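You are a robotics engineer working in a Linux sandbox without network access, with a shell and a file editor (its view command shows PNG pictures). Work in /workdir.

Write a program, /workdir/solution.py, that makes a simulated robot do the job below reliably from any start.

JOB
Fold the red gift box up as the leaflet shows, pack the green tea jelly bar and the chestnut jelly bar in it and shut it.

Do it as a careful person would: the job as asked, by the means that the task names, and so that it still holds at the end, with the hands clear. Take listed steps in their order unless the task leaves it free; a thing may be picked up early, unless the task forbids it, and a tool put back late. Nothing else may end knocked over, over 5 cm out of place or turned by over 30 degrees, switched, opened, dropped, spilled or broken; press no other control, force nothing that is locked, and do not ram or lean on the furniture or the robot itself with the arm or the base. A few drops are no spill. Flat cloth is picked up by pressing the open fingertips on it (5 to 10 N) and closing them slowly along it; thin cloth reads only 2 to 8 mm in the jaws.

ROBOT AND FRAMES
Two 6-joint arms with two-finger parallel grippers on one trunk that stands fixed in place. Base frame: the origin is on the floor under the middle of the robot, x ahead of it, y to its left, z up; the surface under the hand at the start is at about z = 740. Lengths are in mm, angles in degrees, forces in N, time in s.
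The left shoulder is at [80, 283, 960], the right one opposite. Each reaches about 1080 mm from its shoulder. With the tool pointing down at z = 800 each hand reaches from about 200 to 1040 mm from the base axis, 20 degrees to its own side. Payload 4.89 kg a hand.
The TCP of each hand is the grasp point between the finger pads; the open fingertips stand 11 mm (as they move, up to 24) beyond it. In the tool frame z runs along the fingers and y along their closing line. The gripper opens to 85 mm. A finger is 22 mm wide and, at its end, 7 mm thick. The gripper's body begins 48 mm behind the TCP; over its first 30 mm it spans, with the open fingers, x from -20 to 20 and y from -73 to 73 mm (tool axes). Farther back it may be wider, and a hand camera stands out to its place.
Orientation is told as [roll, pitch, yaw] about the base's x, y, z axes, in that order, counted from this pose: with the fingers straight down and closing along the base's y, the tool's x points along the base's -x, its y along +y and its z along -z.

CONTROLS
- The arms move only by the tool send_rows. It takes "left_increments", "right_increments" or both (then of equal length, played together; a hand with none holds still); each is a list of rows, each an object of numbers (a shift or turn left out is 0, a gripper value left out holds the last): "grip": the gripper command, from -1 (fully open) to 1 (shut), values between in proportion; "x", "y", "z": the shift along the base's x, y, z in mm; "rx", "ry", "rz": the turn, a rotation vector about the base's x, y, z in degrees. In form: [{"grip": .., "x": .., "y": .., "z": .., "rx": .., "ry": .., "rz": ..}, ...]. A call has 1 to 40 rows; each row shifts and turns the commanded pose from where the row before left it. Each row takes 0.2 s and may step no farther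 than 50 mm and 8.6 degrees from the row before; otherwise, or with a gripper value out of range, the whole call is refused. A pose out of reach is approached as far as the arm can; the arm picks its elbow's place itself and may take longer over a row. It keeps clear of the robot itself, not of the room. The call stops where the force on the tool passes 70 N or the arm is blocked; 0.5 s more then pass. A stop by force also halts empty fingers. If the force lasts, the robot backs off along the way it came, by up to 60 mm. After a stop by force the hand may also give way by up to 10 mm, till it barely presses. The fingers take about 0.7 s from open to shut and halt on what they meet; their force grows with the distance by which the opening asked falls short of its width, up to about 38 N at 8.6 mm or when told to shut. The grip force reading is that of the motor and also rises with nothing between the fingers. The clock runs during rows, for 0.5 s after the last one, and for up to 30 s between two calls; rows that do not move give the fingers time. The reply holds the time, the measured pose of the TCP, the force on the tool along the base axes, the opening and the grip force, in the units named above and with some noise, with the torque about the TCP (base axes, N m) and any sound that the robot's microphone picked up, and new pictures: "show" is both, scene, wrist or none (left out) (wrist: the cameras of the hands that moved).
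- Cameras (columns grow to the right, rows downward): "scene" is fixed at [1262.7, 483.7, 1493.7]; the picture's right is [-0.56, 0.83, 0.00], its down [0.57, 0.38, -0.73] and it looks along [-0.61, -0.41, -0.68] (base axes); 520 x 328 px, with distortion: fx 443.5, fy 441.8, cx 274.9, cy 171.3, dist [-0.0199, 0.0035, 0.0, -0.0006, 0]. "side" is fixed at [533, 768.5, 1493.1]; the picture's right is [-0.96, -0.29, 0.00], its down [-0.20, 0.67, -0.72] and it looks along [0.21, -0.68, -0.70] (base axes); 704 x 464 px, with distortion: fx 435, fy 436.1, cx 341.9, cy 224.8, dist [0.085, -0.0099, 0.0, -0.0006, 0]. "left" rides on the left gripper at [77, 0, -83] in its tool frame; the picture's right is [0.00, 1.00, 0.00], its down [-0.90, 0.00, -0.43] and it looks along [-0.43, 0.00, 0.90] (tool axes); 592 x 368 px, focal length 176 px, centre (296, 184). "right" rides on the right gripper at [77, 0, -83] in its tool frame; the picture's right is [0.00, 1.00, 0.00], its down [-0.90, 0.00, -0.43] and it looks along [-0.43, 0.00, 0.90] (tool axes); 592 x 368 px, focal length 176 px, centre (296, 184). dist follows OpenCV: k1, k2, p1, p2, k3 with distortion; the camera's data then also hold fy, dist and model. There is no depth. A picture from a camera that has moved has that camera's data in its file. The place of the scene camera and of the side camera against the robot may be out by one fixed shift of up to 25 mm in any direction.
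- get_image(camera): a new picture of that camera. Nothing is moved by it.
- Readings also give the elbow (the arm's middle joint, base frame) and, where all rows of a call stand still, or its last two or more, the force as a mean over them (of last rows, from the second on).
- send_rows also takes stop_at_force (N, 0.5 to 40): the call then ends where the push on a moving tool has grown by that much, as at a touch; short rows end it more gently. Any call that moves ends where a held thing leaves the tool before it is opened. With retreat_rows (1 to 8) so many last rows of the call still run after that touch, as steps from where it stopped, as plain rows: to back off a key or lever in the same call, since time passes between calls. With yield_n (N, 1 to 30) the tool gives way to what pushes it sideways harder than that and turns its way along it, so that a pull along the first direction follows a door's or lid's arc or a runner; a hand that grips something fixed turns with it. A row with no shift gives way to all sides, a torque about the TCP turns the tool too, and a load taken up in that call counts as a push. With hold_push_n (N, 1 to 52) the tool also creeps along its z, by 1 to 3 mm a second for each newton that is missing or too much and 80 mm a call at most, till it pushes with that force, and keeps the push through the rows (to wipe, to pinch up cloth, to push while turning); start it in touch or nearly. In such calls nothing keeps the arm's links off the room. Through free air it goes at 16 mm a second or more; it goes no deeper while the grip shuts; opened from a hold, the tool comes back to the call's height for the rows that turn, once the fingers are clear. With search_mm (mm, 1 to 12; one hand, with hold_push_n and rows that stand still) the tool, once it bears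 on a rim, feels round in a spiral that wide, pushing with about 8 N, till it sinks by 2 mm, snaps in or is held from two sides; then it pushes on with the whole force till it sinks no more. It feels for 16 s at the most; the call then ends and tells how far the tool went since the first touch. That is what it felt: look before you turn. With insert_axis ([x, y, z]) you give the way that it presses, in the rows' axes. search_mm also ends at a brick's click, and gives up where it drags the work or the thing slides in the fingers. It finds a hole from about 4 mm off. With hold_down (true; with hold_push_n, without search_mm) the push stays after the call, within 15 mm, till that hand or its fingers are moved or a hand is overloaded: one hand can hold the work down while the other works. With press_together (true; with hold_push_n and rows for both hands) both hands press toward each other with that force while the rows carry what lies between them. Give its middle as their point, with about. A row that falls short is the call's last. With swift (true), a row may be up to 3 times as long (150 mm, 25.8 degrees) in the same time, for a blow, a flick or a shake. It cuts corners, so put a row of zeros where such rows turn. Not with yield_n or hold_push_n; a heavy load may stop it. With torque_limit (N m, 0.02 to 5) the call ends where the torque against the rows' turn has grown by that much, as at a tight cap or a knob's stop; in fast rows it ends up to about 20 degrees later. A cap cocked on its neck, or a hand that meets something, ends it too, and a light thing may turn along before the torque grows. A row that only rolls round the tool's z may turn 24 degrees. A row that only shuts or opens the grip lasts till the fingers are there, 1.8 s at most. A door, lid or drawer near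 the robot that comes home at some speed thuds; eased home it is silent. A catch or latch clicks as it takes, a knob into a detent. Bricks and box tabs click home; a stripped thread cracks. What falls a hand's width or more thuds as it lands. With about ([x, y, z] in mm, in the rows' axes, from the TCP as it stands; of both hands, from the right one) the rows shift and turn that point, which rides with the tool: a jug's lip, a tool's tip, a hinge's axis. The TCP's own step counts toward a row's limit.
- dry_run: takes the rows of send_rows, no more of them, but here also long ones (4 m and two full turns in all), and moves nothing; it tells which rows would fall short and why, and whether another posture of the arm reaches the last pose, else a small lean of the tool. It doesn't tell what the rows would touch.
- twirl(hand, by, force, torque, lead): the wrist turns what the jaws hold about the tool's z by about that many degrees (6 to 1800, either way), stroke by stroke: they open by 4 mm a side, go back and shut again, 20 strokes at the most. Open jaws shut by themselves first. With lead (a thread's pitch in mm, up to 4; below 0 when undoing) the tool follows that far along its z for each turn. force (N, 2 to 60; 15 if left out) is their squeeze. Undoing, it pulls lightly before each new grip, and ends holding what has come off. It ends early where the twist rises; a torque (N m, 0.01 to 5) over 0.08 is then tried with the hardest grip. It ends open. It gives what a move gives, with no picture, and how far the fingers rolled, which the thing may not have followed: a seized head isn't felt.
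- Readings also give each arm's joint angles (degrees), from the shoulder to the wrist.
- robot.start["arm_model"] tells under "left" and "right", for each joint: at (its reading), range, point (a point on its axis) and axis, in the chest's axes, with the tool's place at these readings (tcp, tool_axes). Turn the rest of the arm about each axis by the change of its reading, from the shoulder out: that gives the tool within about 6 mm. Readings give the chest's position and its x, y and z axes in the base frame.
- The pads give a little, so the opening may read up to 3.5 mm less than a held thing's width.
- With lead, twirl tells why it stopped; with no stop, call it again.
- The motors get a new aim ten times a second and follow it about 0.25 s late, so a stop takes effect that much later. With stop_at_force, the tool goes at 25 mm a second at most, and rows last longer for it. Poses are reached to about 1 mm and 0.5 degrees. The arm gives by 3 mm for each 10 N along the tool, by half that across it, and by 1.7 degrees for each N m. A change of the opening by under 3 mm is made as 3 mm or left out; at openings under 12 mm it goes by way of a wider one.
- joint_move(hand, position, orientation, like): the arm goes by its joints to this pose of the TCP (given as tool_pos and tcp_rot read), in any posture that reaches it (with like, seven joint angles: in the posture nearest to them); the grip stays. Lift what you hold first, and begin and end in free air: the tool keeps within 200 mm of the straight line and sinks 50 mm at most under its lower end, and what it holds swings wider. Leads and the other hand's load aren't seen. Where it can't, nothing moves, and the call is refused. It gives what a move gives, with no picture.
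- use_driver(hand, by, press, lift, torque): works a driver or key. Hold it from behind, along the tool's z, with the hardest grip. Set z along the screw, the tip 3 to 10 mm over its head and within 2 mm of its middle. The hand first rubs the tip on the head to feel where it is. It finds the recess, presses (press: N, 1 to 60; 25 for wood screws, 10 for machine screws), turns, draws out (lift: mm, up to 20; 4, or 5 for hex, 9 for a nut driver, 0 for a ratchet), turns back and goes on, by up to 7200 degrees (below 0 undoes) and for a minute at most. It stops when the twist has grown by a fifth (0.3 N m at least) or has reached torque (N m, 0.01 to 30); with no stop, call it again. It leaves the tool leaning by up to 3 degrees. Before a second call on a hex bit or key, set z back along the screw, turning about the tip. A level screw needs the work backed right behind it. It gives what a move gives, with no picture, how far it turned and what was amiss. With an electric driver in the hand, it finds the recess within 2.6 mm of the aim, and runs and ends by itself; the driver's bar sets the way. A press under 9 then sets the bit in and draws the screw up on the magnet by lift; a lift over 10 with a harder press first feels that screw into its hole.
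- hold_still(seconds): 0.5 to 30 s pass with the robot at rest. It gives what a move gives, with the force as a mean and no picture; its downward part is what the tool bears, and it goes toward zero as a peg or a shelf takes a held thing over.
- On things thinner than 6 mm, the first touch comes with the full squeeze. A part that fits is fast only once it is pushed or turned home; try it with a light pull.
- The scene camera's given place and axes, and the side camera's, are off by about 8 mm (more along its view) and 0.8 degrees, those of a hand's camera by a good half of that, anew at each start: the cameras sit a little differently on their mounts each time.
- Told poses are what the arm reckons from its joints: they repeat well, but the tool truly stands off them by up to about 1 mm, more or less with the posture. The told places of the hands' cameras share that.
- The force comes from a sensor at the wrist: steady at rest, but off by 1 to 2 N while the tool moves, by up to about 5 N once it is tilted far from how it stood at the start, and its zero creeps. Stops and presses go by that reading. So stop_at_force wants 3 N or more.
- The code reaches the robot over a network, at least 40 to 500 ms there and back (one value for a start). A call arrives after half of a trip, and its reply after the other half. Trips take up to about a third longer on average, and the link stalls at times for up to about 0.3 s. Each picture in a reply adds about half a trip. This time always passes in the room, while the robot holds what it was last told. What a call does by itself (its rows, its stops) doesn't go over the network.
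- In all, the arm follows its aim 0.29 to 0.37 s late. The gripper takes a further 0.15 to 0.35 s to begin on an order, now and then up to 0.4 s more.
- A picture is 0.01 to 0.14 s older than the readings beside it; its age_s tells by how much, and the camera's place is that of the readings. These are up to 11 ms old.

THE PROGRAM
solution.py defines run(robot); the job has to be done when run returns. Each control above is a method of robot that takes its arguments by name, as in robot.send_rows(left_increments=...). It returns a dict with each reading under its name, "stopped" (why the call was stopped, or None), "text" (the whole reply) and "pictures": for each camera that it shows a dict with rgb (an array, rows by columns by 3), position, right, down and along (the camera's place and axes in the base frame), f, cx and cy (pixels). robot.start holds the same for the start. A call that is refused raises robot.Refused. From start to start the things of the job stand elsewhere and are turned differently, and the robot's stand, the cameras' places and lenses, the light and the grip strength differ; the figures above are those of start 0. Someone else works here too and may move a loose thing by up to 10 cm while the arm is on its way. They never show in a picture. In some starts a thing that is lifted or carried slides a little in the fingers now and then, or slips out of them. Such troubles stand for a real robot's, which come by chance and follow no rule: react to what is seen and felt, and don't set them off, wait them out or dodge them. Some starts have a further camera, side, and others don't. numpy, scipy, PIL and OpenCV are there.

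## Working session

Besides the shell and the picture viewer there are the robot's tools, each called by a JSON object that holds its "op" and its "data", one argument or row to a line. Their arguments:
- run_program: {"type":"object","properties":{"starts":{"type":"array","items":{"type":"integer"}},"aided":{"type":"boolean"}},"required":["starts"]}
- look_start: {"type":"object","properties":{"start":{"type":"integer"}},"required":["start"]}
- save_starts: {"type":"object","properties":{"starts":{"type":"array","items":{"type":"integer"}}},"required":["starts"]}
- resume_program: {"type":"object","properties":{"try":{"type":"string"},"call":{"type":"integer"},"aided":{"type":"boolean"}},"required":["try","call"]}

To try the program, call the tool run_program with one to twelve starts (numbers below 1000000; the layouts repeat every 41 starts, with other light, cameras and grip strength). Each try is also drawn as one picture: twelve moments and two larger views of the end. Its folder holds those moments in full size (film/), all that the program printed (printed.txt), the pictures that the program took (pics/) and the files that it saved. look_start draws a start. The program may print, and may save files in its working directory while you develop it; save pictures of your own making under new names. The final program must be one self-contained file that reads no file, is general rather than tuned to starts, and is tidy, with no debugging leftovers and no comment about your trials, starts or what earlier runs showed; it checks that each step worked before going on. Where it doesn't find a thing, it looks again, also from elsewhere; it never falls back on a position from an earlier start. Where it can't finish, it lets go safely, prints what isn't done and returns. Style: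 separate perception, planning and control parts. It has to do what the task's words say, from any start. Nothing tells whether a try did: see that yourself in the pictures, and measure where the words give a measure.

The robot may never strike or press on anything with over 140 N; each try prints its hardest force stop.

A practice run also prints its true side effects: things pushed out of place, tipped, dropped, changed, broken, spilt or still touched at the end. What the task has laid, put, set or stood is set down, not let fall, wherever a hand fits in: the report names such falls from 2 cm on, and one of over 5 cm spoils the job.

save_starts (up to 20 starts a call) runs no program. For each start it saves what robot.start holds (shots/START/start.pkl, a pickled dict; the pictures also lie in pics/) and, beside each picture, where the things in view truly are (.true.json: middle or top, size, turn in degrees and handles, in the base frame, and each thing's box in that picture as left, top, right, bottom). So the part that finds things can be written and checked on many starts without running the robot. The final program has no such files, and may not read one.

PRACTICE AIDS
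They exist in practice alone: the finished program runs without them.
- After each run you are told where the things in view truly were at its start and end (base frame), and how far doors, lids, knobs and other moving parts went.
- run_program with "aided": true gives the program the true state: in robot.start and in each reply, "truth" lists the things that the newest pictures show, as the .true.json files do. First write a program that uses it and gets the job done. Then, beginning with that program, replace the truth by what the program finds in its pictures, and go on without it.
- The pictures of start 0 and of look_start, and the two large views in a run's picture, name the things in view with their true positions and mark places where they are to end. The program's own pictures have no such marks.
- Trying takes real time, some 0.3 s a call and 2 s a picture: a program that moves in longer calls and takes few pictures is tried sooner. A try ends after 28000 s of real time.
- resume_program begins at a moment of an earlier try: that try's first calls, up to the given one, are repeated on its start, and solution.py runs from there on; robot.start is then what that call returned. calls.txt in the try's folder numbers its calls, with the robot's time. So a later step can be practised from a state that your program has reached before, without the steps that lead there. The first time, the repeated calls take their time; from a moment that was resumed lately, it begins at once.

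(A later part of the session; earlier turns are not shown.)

```bash
cd /workdir; awk '$1>=125 && $1<=160' runs/046_start25/log.txt | cut -c1-250; awk '$1>=78 && $1<=107' runs/046_start23/log.txt | grep -v get_image | cut -c1-200
```

```text
125 t=239.0 (l F[-0.7, -0.4, -0.2]) r[6] [666.4, 7.3, 837.6] F[-0.5, -0.8, 1.1] g0.0/26.3 
126 t=240.5 l[3] [721.2, 163.1, 976.1] F[-1.1, -0.3, -0.7] g0.0/26.6 (r F[-0.5, -1.4, 1.4]) 
127 get_image {'camera': 'left'}
128 t=243.3 (l F[-0.8, -0.5, -0.4]) r[3] [665.6, 7.2, 775.9] F[-0.7, 0.0, 0.9] g0.0/26.6 
129 t=245.3 (l F[-0.7, -0.6, -0.7]) r[8] [665.5, 7.4, 768.3] F[-0.4, -0.8, 2.3] g0.0/23.1 stopped in row 6 (right hand): F
130 t=247.1 (l F[-0.8, -0.2, -0.6]) r[5] [665.7, 7.2, 767.7] F[-7.4, -2.7, 24.1] g0.0/22.9 
131 t=249.4 l[3] [721.1, 163.6, 975.8] F[-1.2, 0.0, -0.4] g0.0/26.8 (r F[-6.3, -2.7, 24.0]) 
132 get_image {'camera': 'left'}
133 t=259.0 l[40] [731.0, 93.7, 795.3] F[-0.3, 0.0, -0.5] g4.3/0.1 (r F[-4.4, -1.2, 23.6]) 
134 t=267.7 l[39] [745.0, 122.1, 850.7] F[0.0, -0.7, -1.0] g41.5/0.0 (r F[-3.8, -1.9, 23.2]) 
135 t=276.6 l[40] [579.0, 105.1, 847.3] F[0.4, -0.4, -0.7] g42.5/0.0 (r F[-3.0, -1.2, 22.9]) 
136 t=283.6 l[31] [583.4, 119.5, 851.3] F[0.0, -0.6, -0.9] g42.5/0.0 (r F[-2.1, -4.2, 23.9]) 
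137 t=285.1 (l F[-0.2, -0.5, -1.0]) r[3] [665.6, 7.2, 881.5] F[-1.1, -0.6, 0.9] g0.0/27.0 
138 t=288.8 l[14] [720.9, 162.6, 976.1] F[-1.1, -0.5, -0.7] g0.0/26.9 r[14] [721.7, -80.5, 971.4] F[-0.7, -0.9, 1.1] g0.0/26.7 
139 get_image {'camera': 'left'}
140 get_image {'camera': 'right'}
141 t=293.1 l[6] [674.7, 73.7, 837.5] F[-0.4, -0.3, 0.0] g0.0/26.5 (r F[-1.5, -1.3, 1.6]) 
142 t=294.6 (l F[-0.3, -0.1, -0.1]) r[3] [726.9, -85.1, 975.9] F[-1.1, -1.1, 1.4] g0.0/26.4 
143 get_image {'camera': 'right'}
144 t=296.9 l[3] [674.1, 73.5, 776.2] F[0.0, -0.3, 0.2] g0.0/26.4 (r F[-1.1, -1.3, 1.5]) 
145 t=298.8 l[8] [674.5, 73.7, 768.5] F[-0.1, -0.4, 0.4] g0.0/23.0 (r F[-1.1, -1.3, 0.9]) stopped in row 6 (left hand): F
146 t=300.6 l[5] [674.6, 73.5, 767.6] F[-7.3, 1.2, 24.1] g0.0/23.1 (r F[-1.0, -1.3, 1.0]) 
147 t=302.9 (l F[-7.1, 0.9, 24.3]) r[3] [727.3, -85.6, 976.4] F[-1.4, -1.5, 1.7] g0.0/26.5 
148 get_image {'camera': 'right'}
149 t=312.7 (l F[-5.7, 0.4, 24.4]) r[40] [734.9, -16.3, 795.7] F[-0.2, -0.6, 0.3] g4.3/0.0 
150 t=321.4 (l F[-3.8, 2.1, 23.4]) r[39] [746.9, -45.3, 852.0] F[-0.6, 0.2, 0.3] g42.5/0.0 
151 t=330.2 (l F[-3.7, 1.2, 23.8]) r[40] [582.1, -20.6, 847.9] F[-0.6, -0.1, 0.4] g41.9/0.1 
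152 t=335.5 (l F[5.1, 5.6, 25.6]) r[31] [631.2, -51.6, 792.5] F[-1.0, -2.0, -0.5] g9.6/2.1 stopped in row 22 (right hand): the held thing left the tool; the commanded pose is now the measured one
153 t=338.4 (l F[4.8, 4.3, 23.2]) r[10] [588.4, -35.8, 851.0] F[-0.5, -0.3, -0.1] g41.5/0.0 
154 t=340.0 l[3] [674.4, 73.2, 880.9] F[-1.2, -0.4, -0.8] g0.0/26.3 (r F[-0.5, -0.1, 0.2]) 
155 t=343.7 l[14] [727.7, 158.7, 971.0] F[-0.7, -0.4, -0.7] g0.0/26.4 r[14] [727.4, -84.8, 975.3] F[-1.7, -1.0, 0.8] g0.0/24.2 
156 get_image {'camera': 'left'}
157 get_image {'camera': 'right'}
158 t=347.2 l[6] [682.9, 75.5, 838.0] F[-0.9, -0.8, -0.1] g0.0/26.6 (r F[-1.7, -1.8, 1.4]) 
159 t=349.4 (l F[-0.6, -0.5, -0.5]) r[3] [742.1, -69.9, 976.5] F[-1.4, -1.6, 1.5] g0.0/24.7 
160 get_image {'camera': 'right'}
79 t=131.6 (l F[0.3, -1.0, 0.5]) r[3] [462.1, -32.6, 775.7] F[-0.8, 0.3, 0.5] g0.0/16.3 
80 t=133.5 (l F[0.5, -0.9, 0.7]) r[8] [462.0, -32.7, 768.1] F[-0.7, 0.2, 1.6] g0.0/11.8 stopped in row 6 (right hand): F
81 t=135.2 (l F[0.4, -0.9, 0.5]) r[5] [461.8, -33.0, 767.4] F[-5.8, -2.2, 24.0] g0.0/11.9 
82 t=136.5 l[3] [518.7, 118.5, 976.3] F[0.7, -0.6, 0.4] g0.0/17.5 (r F[-5.3, -1.6, 24.1]) 
84 t=145.6 l[40] [540.3, 48.6, 795.9] F[0.0, 0.1, 0.3] g4.8/0.2 (r F[-4.9, -1.1, 23.4]) 
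85 t=153.9 l[38] [550.8, 75.0, 851.6] F[-0.2, -0.3, 0.5] g41.4/0.0 (r F[-3.7, -4.1, 23.7]) 
86 t=162.7 l[40] [384.9, 71.9, 847.4] F[0.2, -0.2, 0.4] g42.2/0.0 (r F[-4.1, -3.5, 24.0]) 
87 t=169.6 l[31] [390.8, 86.3, 851.3] F[0.2, -0.4, 0.1] g42.2/0.0 (r F[-3.3, -2.3, 24.5]) 
88 t=170.9 (l F[-0.6, -0.6, 0.2]) r[3] [461.5, -32.6, 883.1] F[-1.1, -0.4, 0.3] g0.0/16.4 
89 t=174.2 l[13] [520.7, 118.6, 976.5] F[0.4, -0.9, 0.8] g0.0/17.9 r[13] [519.0, -125.6, 973.6] F[-1.8, 0.3, 1.1] g0.0/16.1 
92 t=177.4 l[6] [472.0, 33.8, 838.4] F[0.2, -0.7, 0.5] g0.0/17.7 (r F[-1.6, 0.6, 1.6]) 
93 t=178.8 (l F[0.4, -0.8, 0.4]) r[3] [523.7, -127.5, 975.6] F[-2.4, 0.0, 1.1] g0.0/15.9 
95 t=180.4 l[3] [472.1, 33.6, 775.9] F[0.5, -1.1, 1.0] g0.0/17.9 (r F[-2.3, 0.3, 0.7]) 
96 t=182.5 l[8] [472.5, 34.0, 768.2] F[0.6, -1.0, 0.9] g0.0/12.2 (r F[-2.5, 0.3, 0.8]) stopped in row 7 (left hand): F
97 t=184.3 l[5] [472.4, 33.8, 767.4] F[-4.8, 0.5, 22.8] g0.0/12.4 (r F[-2.4, 0.3, 0.8]) 
98 t=185.6 (l F[-4.4, 1.6, 23.7]) r[3] [522.9, -127.6, 976.3] F[-2.5, 0.5, 0.8] g0.0/16.6 
100 t=194.7 (l F[-2.4, 1.3, 22.6]) r[40] [528.1, -59.2, 795.6] F[-1.1, -0.1, -0.1] g4.4/0.3 
101 t=203.2 (l F[-1.9, 1.7, 22.6]) r[39] [538.6, -88.5, 850.6] F[0.0, -0.5, 0.5] g41.4/0.1 
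102 t=212.0 (l F[-1.0, 0.0, 22.7]) r[40] [375.7, -55.6, 847.1] F[-0.1, 0.2, 0.0] g41.4/0.0 
103 t=218.9 (l F[-0.7, 0.2, 22.9]) r[31] [379.1, -70.8, 850.7] F[-0.5, -0.5, 0.0] g41.4/0.1 
104 t=220.2 l[3] [471.6, 33.7, 882.4] F[0.4, -0.8, -0.1] g0.0/18.1 (r F[-0.9, -0.2, -0.2]) 
105 t=223.7 l[14] [522.7, 116.3, 972.6] F[0.1, -0.6, 0.9] g0.0/17.2 r[14] [522.4, -126.9, 975.2] F[-1.8, 0.7, 1.0] g0.0/17.4 
```

```bash
cd /workdir; sed -n 140,175p dev/70_tray_aided_v2.py; grep -l click runs/*/printed.txt runs/*/log.txt 2>/dev/null | tr '\n' ' '; awk '$1>=155 && $1<=192' runs/046_start23/log.txt | grep -v get_image | cut -c1-230
```

```text
        for p in ((-65.5, -44, 28), (-65.5, -52, 23), (-65.5, -58, 21)):
            hands.move(hand, [at(*p)], step=6, rest=1)
            print(p, hands.force(hand), hands.gap(hand), end=' ')
            show(hands, 'roll')
        hands.move(other, [box.pose((-side * 45, -60, z), leaning, TIP) for z in (100, 66)], settle=True)
        for z in (58, 56, 54, 52, 50, 48):
            hands.move(other, [box.pose((-side * 45, -60, z), leaning, TIP)], rest=2, step=4)
            print(z, hands.force(other), hands.force(hand), hands.gap(hand), end=' ')
            show(hands, 'press', only='FW WT IW LS')

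    def fold_wing(self, side, peak=171):
        self.raise_panel(side, vec(side * 134, 192, 0), vec(side, 0, 0), 46.5, peak)

    def fold_flap(self, side=1, peak=120):
        self.raise_panel(side, vec(side * 20, 283.5, 0), vec(0, 1, 0), 44.8, peak)

    def lid_point(self, x, wall, lid, along, inside=0.0):
        """A point on the lid, for the angles of the back wall and of the lid to the table."""
        ray = lambda a: vec(0, cos(a), sin(a))
        return vec(x, 64.5, 0.75) + 52.1 * ray(wall) + along * ray(lid) + inside * ray(lid + 90)

    def raise_back(self, side=1, start=0):
        hands, box, hand = self.hands, self.box, HAND[side]

        def at(a, gap, off=0):
            up = vec(0, cos(a + start + 50), sin(a + start + 50))
            return box.pose(self.lid_point(side * 87.5, a, a + start, 62, 15) + off * up, tool_axes(vec(0, -1, 0), up), TIP) + (gap,)
        hands.move(hand, [at(0, 26, 90), at(0, 26, 50)], settle=True)
        hands.move(hand, [at(0, 26), at(0, 12), at(0, 0)], step=20, rest=3)
        print(hands.force(hand), hands.gap(hand)); show(hands, 'pinched')
        hands.move(hand, [at(a, 0) for a in range(5, 91, 5)])
        print(hands.force(hand)); show(hands, 'up')
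        hands.move(hand, [at(a, 0) for a in range(85, 44, -5)] + [at(45, 24)] * 4 + [at(45, 24, 70)], settle=True)
        show(hands, 'rest')

    def shut_lid(self, side=1):
runs/033_start8/printed.txt runs/033_start8/log.txt runs/043_start31/log.txt runs/044_start31/log.txt runs/045_start31/log.txt runs/046_start23/log.txt 155 t=311.7 (l F[0.0, -1.0, 0.1]) r[3] [393.6, -32.5, 785.0] F[-0.1, -0.5, 0.2] g14.4/1.5 
156 t=313.2 (l F[-0.1, -1.0, -0.1]) r[3] [393.6, -32.5, 784.9] F[-0.1, -0.4, -0.3] g8.1/1.2 
157 t=314.7 l[4] [408.5, 46.1, 819.6] F[2.9, -0.7, 6.4] g0.0/18.4 (r F[-1.6, -0.1, 0.1]) 
158 t=315.8 l[2] [407.2, 46.4, 814.3] F[1.1, -0.3, 1.9] g0.0/17.9 (r F[-1.5, -0.3, -0.2]) 
159 t=316.9 l[2] [407.4, 46.4, 814.2] F[0.6, -0.3, 5.9] g0.0/17.5 (r F[-0.6, -0.2, -0.3]) 
160 t=318.6 (l F[1.0, -0.3, 5.7]) r[3] [393.2, -32.5, 784.8] F[-1.6, 0.0, -0.3] g7.8/13.3 
161 t=319.8 l[2] [407.6, 46.4, 814.1] F[-0.6, 0.1, 8.8] g0.0/18.5 (r F[-1.7, 0.2, -0.2]) 
162 t=320.9 l[2] [408.2, 46.1, 814.1] F[-1.3, 0.5, 13.8] g0.0/17.4 (r F[-1.0, -0.5, -0.2]) 
163 t=322.0 l[2] [408.1, 46.2, 814.0] F[0.5, 0.6, 18.4] g0.0/17.7 (r F[-1.0, -0.1, -0.1]) 
164 t=324.1 l[4] [406.8, 46.5, 826.1] F[0.2, -0.5, 0.4] g0.0/17.7 (r F[0.1, -0.2, 0.7]) 
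165 t=325.8 (l F[0.3, -0.5, 0.4]) r[3] [393.6, -32.5, 785.2] F[0.3, -0.1, 0.1] g14.4/0.9 
166 t=326.9 l[2] [406.8, 46.6, 886.6] F[-0.3, -0.5, 0.4] g0.0/18.2 (r F[0.2, -0.1, 0.1]) 
167 t=329.3 (l F[-2.8, 1.6, 24.6]) r[8] [394.0, -35.1, 873.4] F[3.2, -3.5, -24.2] g30.3/0.0 
168 t=331.2 l[6] [514.1, 116.3, 976.6] F[0.6, -0.5, 0.1] g0.0/17.0 r[6] [513.5, -127.5, 975.9] F[-2.0, 0.9, 1.6] g0.0/16.2 
171 t=334.1 l[7] [508.6, -0.7, 838.0] F[-0.3, -0.7, 0.2] g0.0/17.9 (r F[-2.2, 0.4, 1.6]) 
172 t=335.4 (l F[-0.2, -0.7, 0.2]) r[3] [511.2, -129.3, 975.6] F[-1.4, 0.5, 1.3] g0.0/15.9 
174 t=337.0 l[3] [507.6, -1.2, 775.4] F[0.0, -1.3, -0.1] g0.0/18.2 (r F[-1.3, 0.4, 1.5]) 
175 t=339.0 l[8] [508.3, -1.1, 767.6] F[-0.4, -1.2, 1.9] g0.0/17.6 (r F[-1.4, 0.4, 1.4]) stopped in row 7 (left hand): F
176 t=340.8 l[5] [508.3, -0.9, 766.6] F[-6.0, 0.5, 22.6] g0.0/12.0 (r F[-1.4, 0.8, 1.3]) 
177 t=342.1 (l F[-5.4, 0.5, 22.6]) r[3] [510.4, -130.0, 976.2] F[-1.5, 0.3, 1.6] g0.0/16.1 
179 t=345.4 (l F[-3.9, -1.4, 23.0]) r[12] [280.0, -56.7, 904.3] F[-0.2, -0.5, 0.3] g0.0/16.0 
180 t=352.5 (l F[-3.7, -1.8, 23.4]) r[32] [408.9, -38.2, 808.5] F[-1.6, -0.1, 0.5] g46.2/0.3 
181 t=355.0 (l F[-3.5, -1.7, 23.0]) r[5] [402.0, -37.5, 798.9] F[-0.1, -0.3, 0.8] g31.4/0.3 
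182 t=357.7 l[7] [479.2, 35.4, 873.1] F[-0.1, -0.5, 0.2] g0.0/18.0 (r F[0.1, -0.6, 0.4]) 
183 t=360.8 (l F[0.0, -0.5, 0.1]) r[8] [390.8, -36.5, 786.0] F[0.0, -0.6, 1.3] g12.9/1.1 
184 t=362.5 l[5] [402.6, 42.6, 827.4] F[0.1, -0.3, 0.4] g0.0/18.1 (r F[-0.5, -0.6, 0.5]) 
185 t=363.8 (l F[0.3, -0.3, 0.7]) r[3] [390.6, -36.3, 786.0] F[-0.5, -0.7, 0.5] g6.3/1.6 
186 t=365.3 l[4] [404.2, 41.9, 819.6] F[-0.5, -0.3, 10.4] g0.0/17.7 (r F[0.0, -0.4, 0.4]) 
187 t=366.4 l[2] [404.3, 42.0, 818.3] F[0.3, 0.1, 14.5] g0.0/18.1 (r F[-0.3, -0.6, 0.4]) 
188 t=367.5 l[2] [404.4, 42.0, 817.8] F[0.3, 0.4, 18.0] g0.0/17.7 (r F[0.4, -0.7, 0.6]) heard: click, click
189 t=368.6 l[2] [402.9, 42.5, 885.5] F[0.0, -0.9, 0.0] g0.0/17.0 (r F[-0.2, -0.7, 0.4]) 
190 t=370.9 (l F[-3.1, 2.2, 27.0]) r[8] [390.9, -39.7, 873.7] F[3.1, -3.3, -27.0] g30.3/0.1 
191 t=372.9 l[6] [511.4, 114.5, 975.8] F[0.1, -0.7, 0.6] g0.0/18.0 r[6] [510.6, -129.0, 976.8] F[-1.9, 0.0, 1.4] g0.0/15.6 
```

```bash
cd /workdir; for r in 042 043 044 045; do echo == $r; cut -c1-210 runs/${r}_start31/log.txt | grep -v get_image | head -60; done 2>/dev/null | head -150
```

```text
== 042
254 t=457.2 (l F[1.8, -3.0, 18.9]) r[2] [531.5, -39.1, 785.6] F[2.1, -1.1, -0.2] g7.8/1.2 
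     T LF=90 RF=90 LB=89 RB=89 LS=89 RS=89 FW=90 WT=74 IW=103 [594.0, 0.0, 742.0] -90.0 gaps None None
256 t=458.5 (l F[1.1, -2.8, 18.9]) r[2] [530.3, -39.1, 786.0] F[2.7, 0.7, -0.2] g8.1/0.9 
     T LF=90 RF=90 LB=89 RB=89 LS=89 RS=89 FW=90 WT=74 IW=103 [593.0, 0.0, 741.0] -91.0 gaps None None
258 t=459.8 (l F[1.5, -3.0, 19.1]) r[2] [529.7, -39.2, 785.8] F[2.3, -0.7, -0.1] g8.1/1.3 
     T LF=90 RF=90 LB=89 RB=89 LS=89 RS=89 FW=90 WT=74 IW=103 [592.0, -1.0, 741.0] -91.0 gaps None None
260 t=461.0 (l F[0.4, -3.2, 19.1]) r[2] [528.7, -39.2, 785.9] F[2.7, 1.3, -0.8] g8.1/2.4 
     T LF=90 RF=90 LB=89 RB=89 LS=89 RS=89 FW=90 WT=74 IW=103 [592.0, -1.0, 741.0] -92.0 gaps None None
262 t=462.3 (l F[0.2, -2.7, 19.2]) r[2] [528.2, -39.1, 785.9] F[2.9, -1.4, -0.5] g8.5/2.0 
     T LF=90 RF=90 LB=89 RB=89 LS=89 RS=89 FW=90 WT=74 IW=103 [591.0, -1.0, 741.0] -92.0 gaps None None
264 t=463.6 (l F[-0.5, -3.2, 19.6]) r[2] [527.2, -39.2, 785.9] F[2.8, 0.4, -1.3] g8.5/2.4 
     T LF=90 RF=90 LB=89 RB=89 LS=89 RS=89 FW=90 WT=74 IW=103 [591.0, -2.0, 741.0] -92.0 gaps None None
266 t=465.1 l[3] [535.0, 49.6, 818.3] F[-1.3, -4.3, 22.4] g0.0/28.0 (r F[3.0, 0.8, -1.4]) 
     T LF=90 RF=90 LB=89 RB=89 LS=89 RS=89 FW=90 WT=74 IW=103 [591.0, -2.0, 741.0] -92.0 gaps None None
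268 t=466.6 l[3] [534.0, 51.0, 828.2] F[1.0, -0.1, -0.9] g0.0/29.0 (r F[-0.2, -0.8, 1.1]) 
     T LF=90 RF=90 LB=88 RB=89 LS=89 RS=89 FW=90 WT=70 IW=108 [590.0, -1.0, 741.0] -92.0 gaps None None
== 043
254 t=458.4 (l F[3.5, -3.2, 16.8]) r[4] [531.8, -39.2, 785.6] F[-2.2, 2.1, 0.5] g6.3/6.6 
     T RF=90 LB=89 RB=89 LS=89 RS=89 FW=90 WT=84 IW=96 [594.0, 1.0, 742.0] -90.0 gaps None None
256 t=459.9 l[3] [535.9, 49.7, 817.7] F[3.3, -3.4, 19.7] g0.0/28.5 (r F[-0.3, 0.8, 0.2]) heard: click, click
     T RF=90 LB=89 RB=89 LS=89 RS=89 FW=90 WT=88 IW=92 [594.0, 1.0, 742.0] -90.0 gaps None None
258 t=461.4 l[3] [533.7, 51.0, 828.6] F[1.0, -0.3, -0.8] g0.0/29.1 (r F[-0.8, 0.0, 0.1]) 
     T RF=90 LB=89 RB=89 LS=89 RS=89 FW=90 WT=88 IW=92 [594.0, 1.0, 741.0] -90.0 gaps None None
260 t=463.6 (l F[1.1, 0.1, -0.8]) r[4] [532.0, -39.2, 785.6] F[-0.6, 0.0, 0.2] g20.0/0.0 
     T RF=90 LB=89 RB=89 LS=89 RS=89 FW=90 WT=87 IW=92 [594.0, 1.0, 741.0] -90.0 gaps None None
== 044
254 t=457.2 l[2] [533.4, 50.8, 880.3] F[1.1, -0.2, -1.1] g0.0/28.6 (r F[0.2, -0.3, 0.4]) 
255 t=459.5 (l F[0.8, -0.4, -0.9]) r[8] [534.1, -39.8, 883.3] F[-0.8, -0.1, -0.7] g30.0/0.0 
256 t=461.5 l[6] [649.7, 122.1, 975.7] F[2.4, -0.5, -1.4] g0.0/28.3 r[6] [649.7, -122.2, 975.5] F[0.1, 0.5, 0.0] g0.0/31.2 
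  look258 [590.7  -1.3] -89.7 a=0.98 err[-1.3 -0.3] 0.3 FW=51/51 WT=31/37 IW=80/72
== 6 fold the front wall over and lock its tabs after call 258 t=461.5
259 t=464.3 l[7] [641.4, 5.8, 836.6] F[1.0, 0.4, -1.2] g0.0/28.1 (r F[-0.1, 0.3, -0.3]) 
260 t=465.6 (l F[1.1, 0.3, -1.6]) r[3] [645.4, -122.8, 975.6] F[0.2, 0.5, -0.1] g0.0/31.2 
  look261 [590.6  -1.6] -89.5 a=0.93 err[-1.4 -0.6] 0.5 
262 t=467.2 l[3] [641.8, 5.5, 774.5] F[0.8, 0.2, -1.5] g0.0/28.5 (r F[0.0, 0.7, 0.2]) 
263 t=469.2 l[8] [641.6, 5.5, 767.3] F[0.8, -0.1, -0.2] g0.0/28.6 (r F[-0.2, 0.4, 0.3]) stopped in row 7 (left hand): F
264 t=470.9 l[5] [642.0, 5.4, 766.3] F[-5.4, 1.9, 23.6] g0.0/28.8 (r F[-0.1, 0.7, 0.0]) 
265 t=472.3 (l F[-5.0, 1.9, 23.5]) r[3] [644.7, -123.4, 976.4] F[-0.6, 0.6, -0.3] g0.0/31.5 
  look266 [590.3  -1.9] -89.5 a=0.87 err[-1.7 -0.9] 0.5 
267 t=475.8 (l F[-4.5, 1.5, 23.6]) r[12] [421.8, -73.1, 904.3] F[0.2, -0.1, 0.5] g0.0/31.4 
268 t=483.8 (l F[-3.6, 1.6, 22.9]) r[32] [548.2, -41.7, 807.6] F[-1.2, 0.5, 0.1] g45.9/0.9 
269 t=485.7 (l F[-2.6, 1.2, 22.7]) r[5] [541.6, -42.3, 800.8] F[-1.2, 0.0, -0.1] g30.3/0.8 stopped in row 5 (right hand): the held thing left the tool; the commanded pose is now the measured one
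270 t=486.6 (l F[-2.7, 1.4, 23.0]) r[1] [541.4, -42.1, 798.8] F[0.2, 1.2, 1.7] g30.3/0.3 
271 t=488.8 l[7] [609.3, 49.2, 869.3] F[1.5, -0.6, -0.6] g0.0/28.0 (r F[-0.5, 0.4, 0.5]) 
272 t=491.5 (l F[1.3, -0.4, -0.7]) r[8] [530.1, -42.1, 785.4] F[-0.7, 0.3, 2.7] g7.8/1.5 stopped in row 8 (right hand): the held thing left the tool; the commanded pose is now the measured one
273 t=493.3 (l F[1.4, -0.4, -0.7]) r[1] [528.8, -42.8, 785.3] F[-0.4, 0.2, 0.6] g8.1/1.7 
274 t=495.1 l[5] [530.0, 48.7, 827.0] F[1.6, -0.2, -0.7] g0.0/28.2 (r F[0.1, 0.3, 0.4]) 
275 t=496.4 (l F[1.6, -0.2, -0.9]) r[3] [528.4, -42.8, 785.6] F[-0.1, 0.1, 0.5] g7.8/1.2 
276 t=497.9 l[4] [530.6, 48.1, 819.5] F[0.9, -0.3, 5.3] g0.0/28.3 (r F[-0.1, 0.1, -0.5]) 
277 t=499.0 l[2] [530.7, 48.2, 818.5] F[1.4, -0.7, 10.8] g0.0/28.8 (r F[-0.5, 0.3, -0.5]) 
278 t=500.2 l[2] [530.4, 48.8, 813.8] F[3.0, 1.3, 5.9] g0.0/28.3 (r F[-1.3, 0.8, 0.2]) 
279 t=502.3 (l F[3.5, 0.8, 5.7]) r[3] [527.3, -42.6, 785.7] F[-3.9, -1.4, 0.0] g7.0/9.7 
280 t=503.4 l[2] [530.7, 48.6, 813.8] F[4.2, 1.4, 6.9] g0.0/28.0 (r F[-4.0, -1.1, 0.3]) 
281 t=504.6 l[2] [530.9, 48.6, 813.7] F[2.9, 1.7, 11.9] g0.0/28.0 (r F[-3.3, -1.2, 0.4]) 
282 t=505.7 l[2] [530.9, 48.6, 813.6] F[2.5, 2.3, 16.4] g0.0/28.6 (r F[-2.8, -1.4, -0.1]) 
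283 t=507.2 l[4] [529.8, 48.0, 825.1] F[1.5, -0.5, -1.1] g0.0/28.4 (r F[-0.3, 0.3, 0.9]) 
284 t=508.9 (l F[1.6, -0.5, -1.5]) r[3] [528.6, -42.2, 786.0] F[0.0, 0.0, 0.7] g14.4/1.3 
285 t=510.7 (l F[1.6, -0.4, -1.3]) r[3] [528.6, -42.2, 785.9] F[0.0, -0.2, 0.4] g6.3/5.3 
286 t=512.2 l[4] [530.4, 47.9, 820.5] F[1.0, -1.4, 8.0] g0.0/28.4 (r F[0.2, -0.2, 0.5]) 
287 t=513.3 l[2] [531.0, 48.1, 819.2] F[2.0, -0.9, 12.2] g0.0/28.6 (r F[-0.3, 0.2, 0.6]) 
288 t=514.4 l[2] [531.6, 48.0, 818.3] F[2.3, 1.2, 15.7] g0.0/28.5 (r F[-0.3, -0.3, 0.3]) 
289 t=516.2 (l F[2.8, 1.3, 15.2]) r[3] [528.1, -42.3, 785.6] F[0.2, -0.2, 0.4] g6.3/15.4 
290 t=517.3 l[2] [531.6, 47.9, 818.1] F[2.3, 1.3, 15.8] g0.0/28.6 (r F[-0.2, -0.8, 0.2]) 
291 t=518.4 l[2] [531.6, 47.9, 817.9] F[2.9, 0.3, 19.2] g0.0/28.2 (r F[-0.6, -0.8, 0.2]) 
292 t=519.5 l[2] [531.6, 47.7, 817.4] F[1.9, 1.2, 23.7] g0.0/28.6 (r F[0.3, -0.3, 0.5]) 
293 t=521.1 l[4] [529.7, 48.5, 825.2] F[1.1, -0.4, -0.9] g0.0/27.9 (r F[0.2, 0.3, 0.1]) 
294 t=522.6 (l F[0.5, -0.3, -0.7]) r[3] [528.3, -42.2, 785.5] F[0.2, 0.0, 0.2] g13.7/0.0 
295 t=524.1 (l F[1.0, -0.2, -0.6]) r[3] [528.3, -42.3, 785.5] F[0.0, 0.0, -0.1] g9.6/0.0 
296 t=525.6 l[4] [531.1, 48.2, 819.2] F[2.3, -0.6, 5.1] g0.0/28.5 (r F[0.1, 0.3, 0.4]) 
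297 t=526.8 l[2] [530.9, 48.1, 818.4] F[1.9, -0.9, 9.0] g0.0/28.3 (r F[0.0, 0.3, 0.0]) 
298 t=527.9 l[2] [531.1, 48.1, 817.8] F[1.5, -0.7, 12.6] g0.0/28.7 (r F[-0.2, 0.0, 0.0]) heard: click, click
299 t=529.1 l[2] [529.8, 48.0, 883.9] F[1.4, -0.6, -1.3] g0.0/28.2 (r F[-0.2, -0.3, 0.5]) 
300 t=531.5 (l F[1.3, -0.4, -1.5]) r[8] [530.5, -42.6, 884.3] F[-0.8, -0.2, -0.1] g30.3/0.0 
301 t=533.4 l[6] [645.7, 120.8, 976.0] F[2.0, -0.7, -1.1] g0.0/28.4 r[6] [645.2, -123.3, 976.4] F[-0.6, 0.6, 0.3] g0.0/31.1 
  look303 [588.5  -1.4] -89.0 a=0.97 err[-0.5 -0.4] -0.0 FW=89/90 WT=87/89 IW=92/90 LS=90/89 RS=90/89
== 7 crease the left wing after call 303 t=533.4
304 t=536.2 (l F[2.3, -1.0, -1.3]) r[7] [768.9, -31.2, 837.0] F[-0.3, 0.5, 0.1] g0.0/31.3 
305 t=537.5 l[3] [643.5, 121.7, 976.1] F[2.3, -0.9, -1.3] g0.0/28.6 (r F[0.0, 0.5, -0.1]) 
  look306 [588.5  -0.9] -89.3 a=0.97 err[-0.5  0.1] -0.3 
307 t=539.1 (l F[2.6, -1.0, -0.9]) r[3] [769.0, -32.2, 776.0] F[0.1, 0.8, 0.9] g0.0/31.0 
308 t=540.8 (l F[2.9, -1.1, -1.4]) r[8] [768.6, -31.5, 768.2] F[0.5, 0.5, 1.2] g0.0/29.2 stopped in row 6 (right hand): F
309 t=542.4 (l F[2.5, -1.0, -0.9]) r[4] [768.5, -31.5, 767.7] F[-3.3, -0.3, 13.7] g0.0/28.3 
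310 t=544.1 (l F[1.9, -0.8, -1.3]) r[5] [721.4, -30.9, 767.9] F[1.9, -0.5, 12.9] g0.0/28.7 
311 t=545.8 (l F[2.7, -0.7, -1.5]) r[5] [721.3, -30.9, 767.7] F[-0.3, -1.2, 23.3] g0.0/28.7 
312 t=548.2 l[4] [594.1, 122.8, 975.8] F[2.3, -0.6, -1.3] g0.0/28.4 (r F[-0.6, -1.4, 23.4]) 
  look313 [552.6  -1.4] -88.8 a=0.94 err[-0.4 -0.4] 0.2 
== 045
254 t=457.2 l[2] [533.1, 50.9, 880.2] F[0.8, 0.1, -1.4] g0.0/28.6 (r F[-0.1, 0.0, 0.4]) 
255 t=459.5 (l F[1.3, 0.0, -0.8]) r[8] [534.1, -39.7, 883.3] F[-0.8, -0.1, -0.5] g30.0/0.0 
256 t=461.4 l[6] [650.0, 122.1, 975.2] F[2.0, -0.7, -1.5] g0.0/28.3 r[6] [649.8, -122.4, 975.5] F[-0.1, 0.1, -0.3] g0.0/31.2 
  look258 [593.5  -2. ] -89.6 a=0.95 err[-0.5 -1. ] 0.4 FW=52/51 WT=31/38 IW=80/73
== 6 fold the front wall over and lock its tabs after call 258 t=461.4
259 t=464.4 l[7] [644.2, 4.5, 837.9] F[0.5, 0.2, -1.9] g0.0/28.1 (r F[0.4, 0.8, 0.1]) 
260 t=465.7 (l F[0.7, 0.1, -1.8]) r[3] [647.8, -123.1, 975.7] F[0.3, 0.7, -0.4] g0.0/31.2 
  look261 [593.3  -2.5] -89.4 a=0.94 err[-0.7 -1.5] 0.6 
262 t=467.3 l[3] [644.2, 4.4, 776.0] F[0.7, 0.4, -1.9] g0.0/28.5 (r F[0.2, 0.8, -0.2]) 
263 t=469.3 l[8] [644.2, 4.3, 767.4] F[0.5, 0.4, -0.6] g0.0/28.6 (r F[0.2, 0.6, -0.2]) stopped in row 7 (left hand): F
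264 t=471.0 l[5] [644.6, 4.3, 766.3] F[-6.5, 1.9, 23.3] g0.0/28.8 (r F[0.1, 0.8, 0.2]) 
265 t=472.4 (l F[-5.8, 1.6, 23.3]) r[3] [647.5, -124.1, 975.8] F[0.0, 0.6, 0.1] g0.0/30.9 
  look266 [593.6  -2.4] -89.4 a=0.87 err[-1.4 -0.4] 0.6 
267 t=475.7 (l F[-5.1, 1.8, 23.0]) r[12] [423.8, -74.1, 903.6] F[0.0, -0.7, -0.5] g0.0/31.4 
268 t=483.7 (l F[-4.4, 0.2, 24.7]) r[32] [550.5, -42.2, 807.5] F[-1.2, 0.4, -0.4] g45.9/0.0 
269 t=485.5 (l F[-3.9, 0.4, 24.5]) r[5] [544.3, -42.6, 798.7] F[-0.3, 0.7, 1.5] g30.3/0.3 
270 t=489.4 l[16] [612.8, 41.8, 869.5] F[1.5, -0.6, -0.6] g0.0/28.7 (r F[-0.7, 0.6, 0.4]) 
271 t=492.4 (l F[1.5, -0.5, -0.8]) r[8] [533.0, -42.5, 784.8] F[-1.2, 0.2, 1.2] g6.3/17.8 
272 t=494.7 l[5] [534.8, 43.8, 832.6] F[1.8, 10.7, 13.7] g0.0/28.4 (r F[-1.4, -10.9, -7.1]) 
273 t=496.0 (l F[1.7, 10.7, 13.7]) r[3] [532.1, -45.6, 778.2] F[-1.0, -10.8, -7.2] g8.1/1.6 
274 t=497.9 l[6] [534.2, 42.2, 824.0] F[1.4, 1.8, -1.4] g0.0/28.5 (r F[0.2, -2.4, 1.3]) stopped in row 4 (right hand): the held thing left the tool; the commanded pose is now the measured one
275 t=499.4 l[4] [534.2, 42.6, 819.9] F[0.2, 8.0, 10.2] g0.0/28.9 (r F[1.1, -7.4, -8.9]) 
276 t=500.6 l[2] [534.5, 42.3, 819.1] F[0.2, 6.9, 13.7] g0.0/28.5 (r F[1.3, -7.1, -10.2]) 
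277 t=501.7 l[2] [534.8, 42.3, 818.4] F[0.6, 6.3, 16.9] g0.0/28.3 (r F[1.5, -6.8, -10.1]) 
278 t=503.4 (l F[1.2, 6.6, 16.7]) r[3] [530.6, -50.2, 769.9] F[-0.1, -6.7, -4.2] g6.3/7.5 
279 t=504.5 l[2] [535.0, 42.4, 818.2] F[0.3, 7.0, 19.7] g0.0/28.6 (r F[0.3, -6.7, -4.6]) 
280 t=505.6 l[2] [535.0, 42.4, 818.2] F[1.1, 9.6, 22.8] g0.0/28.6 (r F[0.4, -7.1, -4.4]) 
281 t=506.8 l[2] [535.2, 42.4, 817.9] F[-0.4, 10.4, 26.9] g0.0/29.0 (r F[0.8, -7.1, -4.9]) 
282 t=508.3 l[4] [533.5, 42.5, 825.8] F[1.5, 6.5, -1.6] g0.0/28.3 (r F[-0.4, -7.1, -0.8]) 
283 t=510.0 (l F[1.4, 7.3, -1.4]) r[3] [531.2, -49.4, 774.4] F[-0.4, -7.5, -0.4] g14.1/0.3 
284 t=511.7 (l F[0.4, 6.2, -1.4]) r[3] [531.6, -49.7, 774.2] F[-0.2, -7.0, -0.7] g6.3/6.7 
285 t=513.3 l[4] [533.9, 42.1, 820.8] F[0.5, 7.8, 10.8] g0.0/28.4 (r F[1.1, -7.2, -1.0]) 
286 t=514.4 l[2] [534.4, 42.3, 819.4] F[-0.5, 9.2, 14.1] g0.0/29.0 (r F[1.1, -7.6, -1.2]) 
287 t=515.5 l[2] [534.5, 42.3, 819.0] F[-0.2, 7.5, 16.9] g0.0/28.1 (r F[2.3, -7.4, -2.5]) 
288 t=517.2 (l F[0.6, 7.5, 16.7]) r[3] [530.9, -49.8, 771.1] F[0.3, -6.3, -2.4] g6.3/14.2 
289 t=518.4 l[2] [534.5, 42.1, 818.8] F[0.0, 7.3, 19.1] g0.0/28.7 (r F[0.4, -6.7, -2.6]) 
290 t=519.5 l[2] [534.6, 42.0, 818.6] F[-1.3, 7.9, 23.7] g0.0/28.6 (r F[0.7, -6.3, -2.8]) 
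291 t=520.6 l[2] [534.7, 42.0, 818.5] F[-2.4, 8.5, 28.4] g0.0/28.2 (r F[1.2, -6.4, -3.0]) 
292 t=522.2 l[4] [533.4, 43.1, 825.7] F[2.0, 6.2, -1.8] g0.0/28.7 (r F[-1.3, -6.9, -0.6]) 
293 t=523.7 (l F[1.7, 6.9, -1.7]) r[3] [532.0, -49.1, 774.8] F[-0.9, -7.6, 0.1] g11.8/0.6 
294 t=525.4 (l F[0.8, 6.2, -1.5]) r[3] [531.5, -48.9, 774.6] F[-0.8, -6.6, -0.5] g8.5/0.5 
295 t=526.9 l[4] [533.7, 42.3, 820.2] F[0.6, 7.3, 9.0] g0.0/28.7 (r F[0.9, -7.1, -3.6]) 
296 t=528.1 l[2] [533.4, 42.2, 819.0] F[-0.7, 7.3, 13.4] g0.0/28.4 (r F[1.1, -7.2, -10.6]) 
297 t=529.2 l[2] [534.3, 42.3, 818.5] F[-1.5, 8.4, 17.3] g0.0/28.6 (r F[1.6, -7.3, -11.0]) 
298 t=531.7 (l F[1.0, 0.2, 1.2]) r[3] [530.8, -50.0, 770.4] F[-0.2, -0.7, 0.1] g6.7/1.2 stopped in row 3 (right hand): the held thing left the tool; the commanded pose is now the measured one
299 t=533.6 (l F[-0.4, 10.5, 12.0]) r[3] [531.6, -46.6, 779.2] F[1.1, -11.7, -13.6] g6.3/2.6 
300 t=534.8 l[2] [536.0, 44.5, 823.5] F[-0.6, 10.4, 13.0] g0.0/28.6 (r F[1.8, -11.4, -14.4]) 
301 t=535.9 l[2] [536.0, 45.2, 820.8] F[0.4, 11.3, 12.0] g0.0/28.2 (r F[0.3, -10.5, -9.5]) 
302 t=537.0 l[2] [535.9, 44.7, 820.1] F[0.5, 10.3, 13.7] g0.0/28.4 (r F[0.2, -11.0, -9.9]) 
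303 t=538.5 l[4] [534.6, 45.0, 830.1] F[2.5, 9.8, -6.6] g0.0/28.0 (r F[-1.6, -10.7, 5.2]) 
304 t=540.3 (l F[2.9, 10.1, -7.1]) r[3] [533.6, -45.0, 787.4] F[-1.5, -10.5, 5.4] g14.8/1.2 
305 t=541.4 l[2] [534.6, 42.5, 893.1] F[1.6, -0.4, -1.3] g0.0/28.7 (r F[-0.1, -0.1, -0.2]) 
306 t=543.7 (l F[1.3, 10.7, 5.3]) r[8] [533.9, -47.2, 880.6] F[0.0, -11.3, -7.3] g30.3/0.2 
307 t=547.0 l[13] [650.6, 121.5, 984.8] F[2.2, -1.2, -1.7] g0.0/28.1 r[13] [648.2, -124.5, 975.9] F[-0.7, 0.4, 0.4] g0.0/31.5 
  look309 [589.6  -3.3] -89.1 a=0.96 err[-0.4 -1.3] -0.1 FW=44/51 WT=61/38 IW=51/73 LS=82/82 RS=87/82
310 t=549.8 l[7] [639.9, 4.3, 836.9] F[1.3, 0.0, -1.5] g0.0/28.9 (r F[0.1, 0.7, 0.4]) 
311 t=551.1 (l F[1.3, 0.0, -1.6]) r[3] [645.4, -124.5, 975.6] F[0.0, 0.5, 0.3] g0.0/31.5 
  look312 [589.3  -3.1] -88.9 a=0.89 err[-0.7 -1.1] 0.1 
313 t=552.7 l[3] [639.8, 4.3, 775.7] F[1.0, 0.4, -2.1] g0.0/28.3 (r F[0.4, 0.8, 0.2]) 
314 t=554.6 l[8] [639.5, 4.8, 767.3] F[1.1, -0.1, 0.3] g0.0/28.3 (r F[-0.2, 0.5, 0.1]) stopped in row 7 (left hand): F
```

```bash
cd /workdir; awk '($1>=194 && $1<=203) || ($1>=254 && $1<=272)' runs/046_start23/log.txt | grep -v get_image | cut -c1-200; echo;  awk '($1>=21 && $1<=26) || ($1>=32 && $1<=37)' runs/046_start23/log.txt | cut -c1-200; cat runs/046_start23/printed.txt
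```

```text
194 t=375.8 (l F[0.5, -0.8, 0.8]) r[7] [632.2, -51.9, 838.1] F[-1.1, 0.3, 1.2] g0.0/16.6 
195 t=377.1 l[3] [511.3, 114.2, 975.9] F[0.7, -0.9, 0.6] g0.0/17.3 (r F[-1.2, 0.2, 1.3]) 
197 t=378.6 (l F[0.5, -0.8, 0.8]) r[3] [632.6, -51.8, 775.9] F[-1.1, -0.1, 1.0] g0.0/16.0 
198 t=380.4 (l F[1.0, -0.7, 0.7]) r[8] [632.6, -52.2, 768.1] F[-1.4, -0.1, 1.9] g0.0/12.2 stopped in row 6 (right hand): F
199 t=381.9 (l F[0.7, -0.9, 0.7]) r[4] [632.6, -52.2, 767.7] F[-4.4, -0.8, 12.8] g0.0/11.6 
200 t=383.8 (l F[0.7, -0.5, 0.5]) r[6] [568.9, -50.6, 767.6] F[2.4, -0.6, 12.6] g0.0/11.9 
201 t=385.5 (l F[0.7, -0.5, 0.6]) r[5] [568.9, -50.7, 767.4] F[-2.1, -1.1, 23.4] g0.0/11.9 
202 t=387.0 l[4] [445.7, 116.7, 975.5] F[0.6, -0.9, 1.0] g0.0/17.3 (r F[-1.6, -2.0, 23.3]) 
254 t=477.0 l[6] [396.2, 34.7, 838.1] F[0.6, -0.2, 1.0] g0.0/18.0 (r F[-1.3, 0.1, 1.5]) 
255 t=478.3 (l F[0.9, -0.1, 1.1]) r[3] [451.5, -126.9, 975.8] F[-1.1, 0.0, 1.3] g0.0/16.0 
257 t=480.1 l[3] [395.4, 34.4, 775.7] F[0.4, -0.5, 1.0] g0.0/17.8 (r F[-1.1, -0.1, 1.6]) 
258 t=482.1 l[8] [395.9, 33.9, 767.8] F[0.7, -1.0, 2.5] g0.0/18.2 (r F[-1.2, -0.1, 1.8]) stopped in row 7 (left hand): F
259 t=483.8 l[5] [395.7, 33.9, 766.9] F[-2.9, 0.5, 24.5] g0.0/11.9 (r F[-1.3, -0.1, 1.5]) 
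260 t=485.1 (l F[-2.7, 0.6, 24.4]) r[3] [451.2, -127.0, 975.9] F[-1.3, -0.1, 1.4] g0.0/15.8 
262 t=489.8 (l F[-2.6, 0.3, 24.3]) r[18] [580.5, -106.1, 823.6] F[-2.5, 0.1, 1.8] g25.9/0.1 
263 t=493.1 (l F[-2.5, 0.1, 24.1]) r[8] [581.8, -106.5, 774.4] F[-1.4, -0.1, 1.3] g1.9/15.8 
264 t=501.4 (l F[-2.0, -0.4, 24.0]) r[36] [522.0, -100.6, 926.5] F[-0.2, -0.5, -0.4] g24.1/0.0 
265 t=502.5 (l F[-1.5, 0.1, 23.6]) r[2] [476.2, -156.1, 955.8] F[-0.5, 0.4, 0.3] g24.1/0.1 
266 t=503.9 l[5] [432.5, 34.5, 767.9] F[0.3, 0.8, 3.7] g0.0/17.9 (r F[0.0, 0.5, 0.4]) stops so far: 1, the hardest at 70 N | stopped in row 4 (left hand): the force on the tool passed its limit at 70 
267 t=507.6 l[13] [431.7, 34.3, 929.2] F[0.6, -0.1, 0.4] g11.8/0.1 r[13] [476.8, -155.8, 955.6] F[-0.5, 0.5, 0.4] g24.1/0.1 stops so far: 1, the hardest at 70 N
268 t=511.3 l[14] [451.8, 116.7, 976.5] F[0.4, -0.7, 0.8] g0.0/18.4 r[14] [451.6, -127.1, 976.0] F[-1.6, -0.7, 1.7] g0.0/17.8 stops so far: 1, the hardest at 70 N
271 t=514.2 l[3] [447.9, 119.8, 976.1] F[0.7, -0.9, 0.3] g0.0/18.0 r[3] [448.0, -123.9, 976.2] F[-1.6, -0.8, 1.7] g0.0/17.5 stops so far: 1, the hardest at 70 N

21 t=31.0 l[5] [533.1, 50.3, 777.3] F[0.6, -0.5, 1.2] g0.0/17.1 r[5] [641.7, -138.5, 777.8] F[-0.8, 0.1, 1.0] g0.0/17.9 
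22 t=32.9 l[6] [533.1, 50.3, 767.3] F[-0.3, 0.0, 5.6] g0.0/12.4 r[6] [641.6, -138.5, 767.3] F[-2.8, -0.5, 6.8] g0.0/12.2 
23 t=34.2 l[3] [533.1, 50.3, 767.2] F[-0.8, 0.1, 10.2] g0.0/11.9 r[3] [641.6, -138.5, 767.1] F[-3.9, -0.7, 9.6] g0.0/11.5 
24 t=36.8 l[9] [559.3, 55.7, 767.0] F[-3.6, 1.9, 13.0] g0.0/12.0 r[9] [454.4, -134.1, 767.1] F[5.6, -4.8, 13.3] g0.0/12.7 
25 t=38.1 l[3] [559.7, 55.1, 886.4] F[0.1, -0.6, -0.1] g0.0/17.8 r[3] [451.1, -133.4, 884.9] F[-0.1, 0.1, 0.3] g0.0/17.7 
26 t=41.9 l[15] [573.6, 220.6, 1130.2] F[0.0, -0.3, -0.2] g85.1/0.0 r[15] [573.4, -220.0, 1130.3] F[-0.4, -0.5, 0.2] g85.1/0.0 
32 t=49.2 l[5] [474.7, 18.1, 777.6] F[0.2, -0.4, 0.5] g0.0/17.0 r[5] [638.2, -124.8, 777.9] F[-1.1, -0.5, 1.1] g0.0/15.7 
33 t=51.1 l[6] [474.2, 17.5, 767.1] F[-0.9, 0.9, 7.9] g0.0/12.3 r[6] [638.1, -124.6, 767.2] F[-2.5, -0.6, 7.3] g0.0/15.7 
34 t=52.5 l[3] [474.2, 17.4, 767.0] F[-1.5, 1.5, 10.5] g0.0/11.8 r[3] [638.1, -124.6, 767.1] F[-3.5, -0.9, 10.3] g0.0/15.6 
35 t=56.0 l[14] [533.5, 88.8, 767.0] F[-5.7, -1.0, 13.2] g0.0/12.3 r[14] [389.9, -73.7, 767.0] F[3.1, -5.4, 12.8] g0.0/12.3 
36 t=57.3 l[3] [534.5, 88.9, 885.6] F[0.0, -0.2, -0.3] g0.0/16.2 r[3] [388.2, -72.7, 885.3] F[0.3, 0.2, 0.0] g0.0/16.0 
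37 t=61.2 l[16] [574.0, 219.7, 1130.7] F[0.4, -0.3, 0.0] g85.1/0.1 r[16] [572.9, -220.0, 1131.1] F[-1.0, -0.3, 0.6] g85.1/0.1 
Backing off: the arm met something: stopped in row 4 (left hand): the force on the tool passed its limit at 70 N (the readings are from after the stop); the commanded pose is now the measured one
Backing off: the green tea jelly bar is not where it was
Backing off: the green tea jelly bar is not where it was
Backing off: the green tea jelly bar is not where it was
Backing off: the green tea jelly bar is not where it was
Backing off: the green tea jelly bar is not where it was
FAILED 11 pack the green tea jelly bar it did not work in several tries call 335
```

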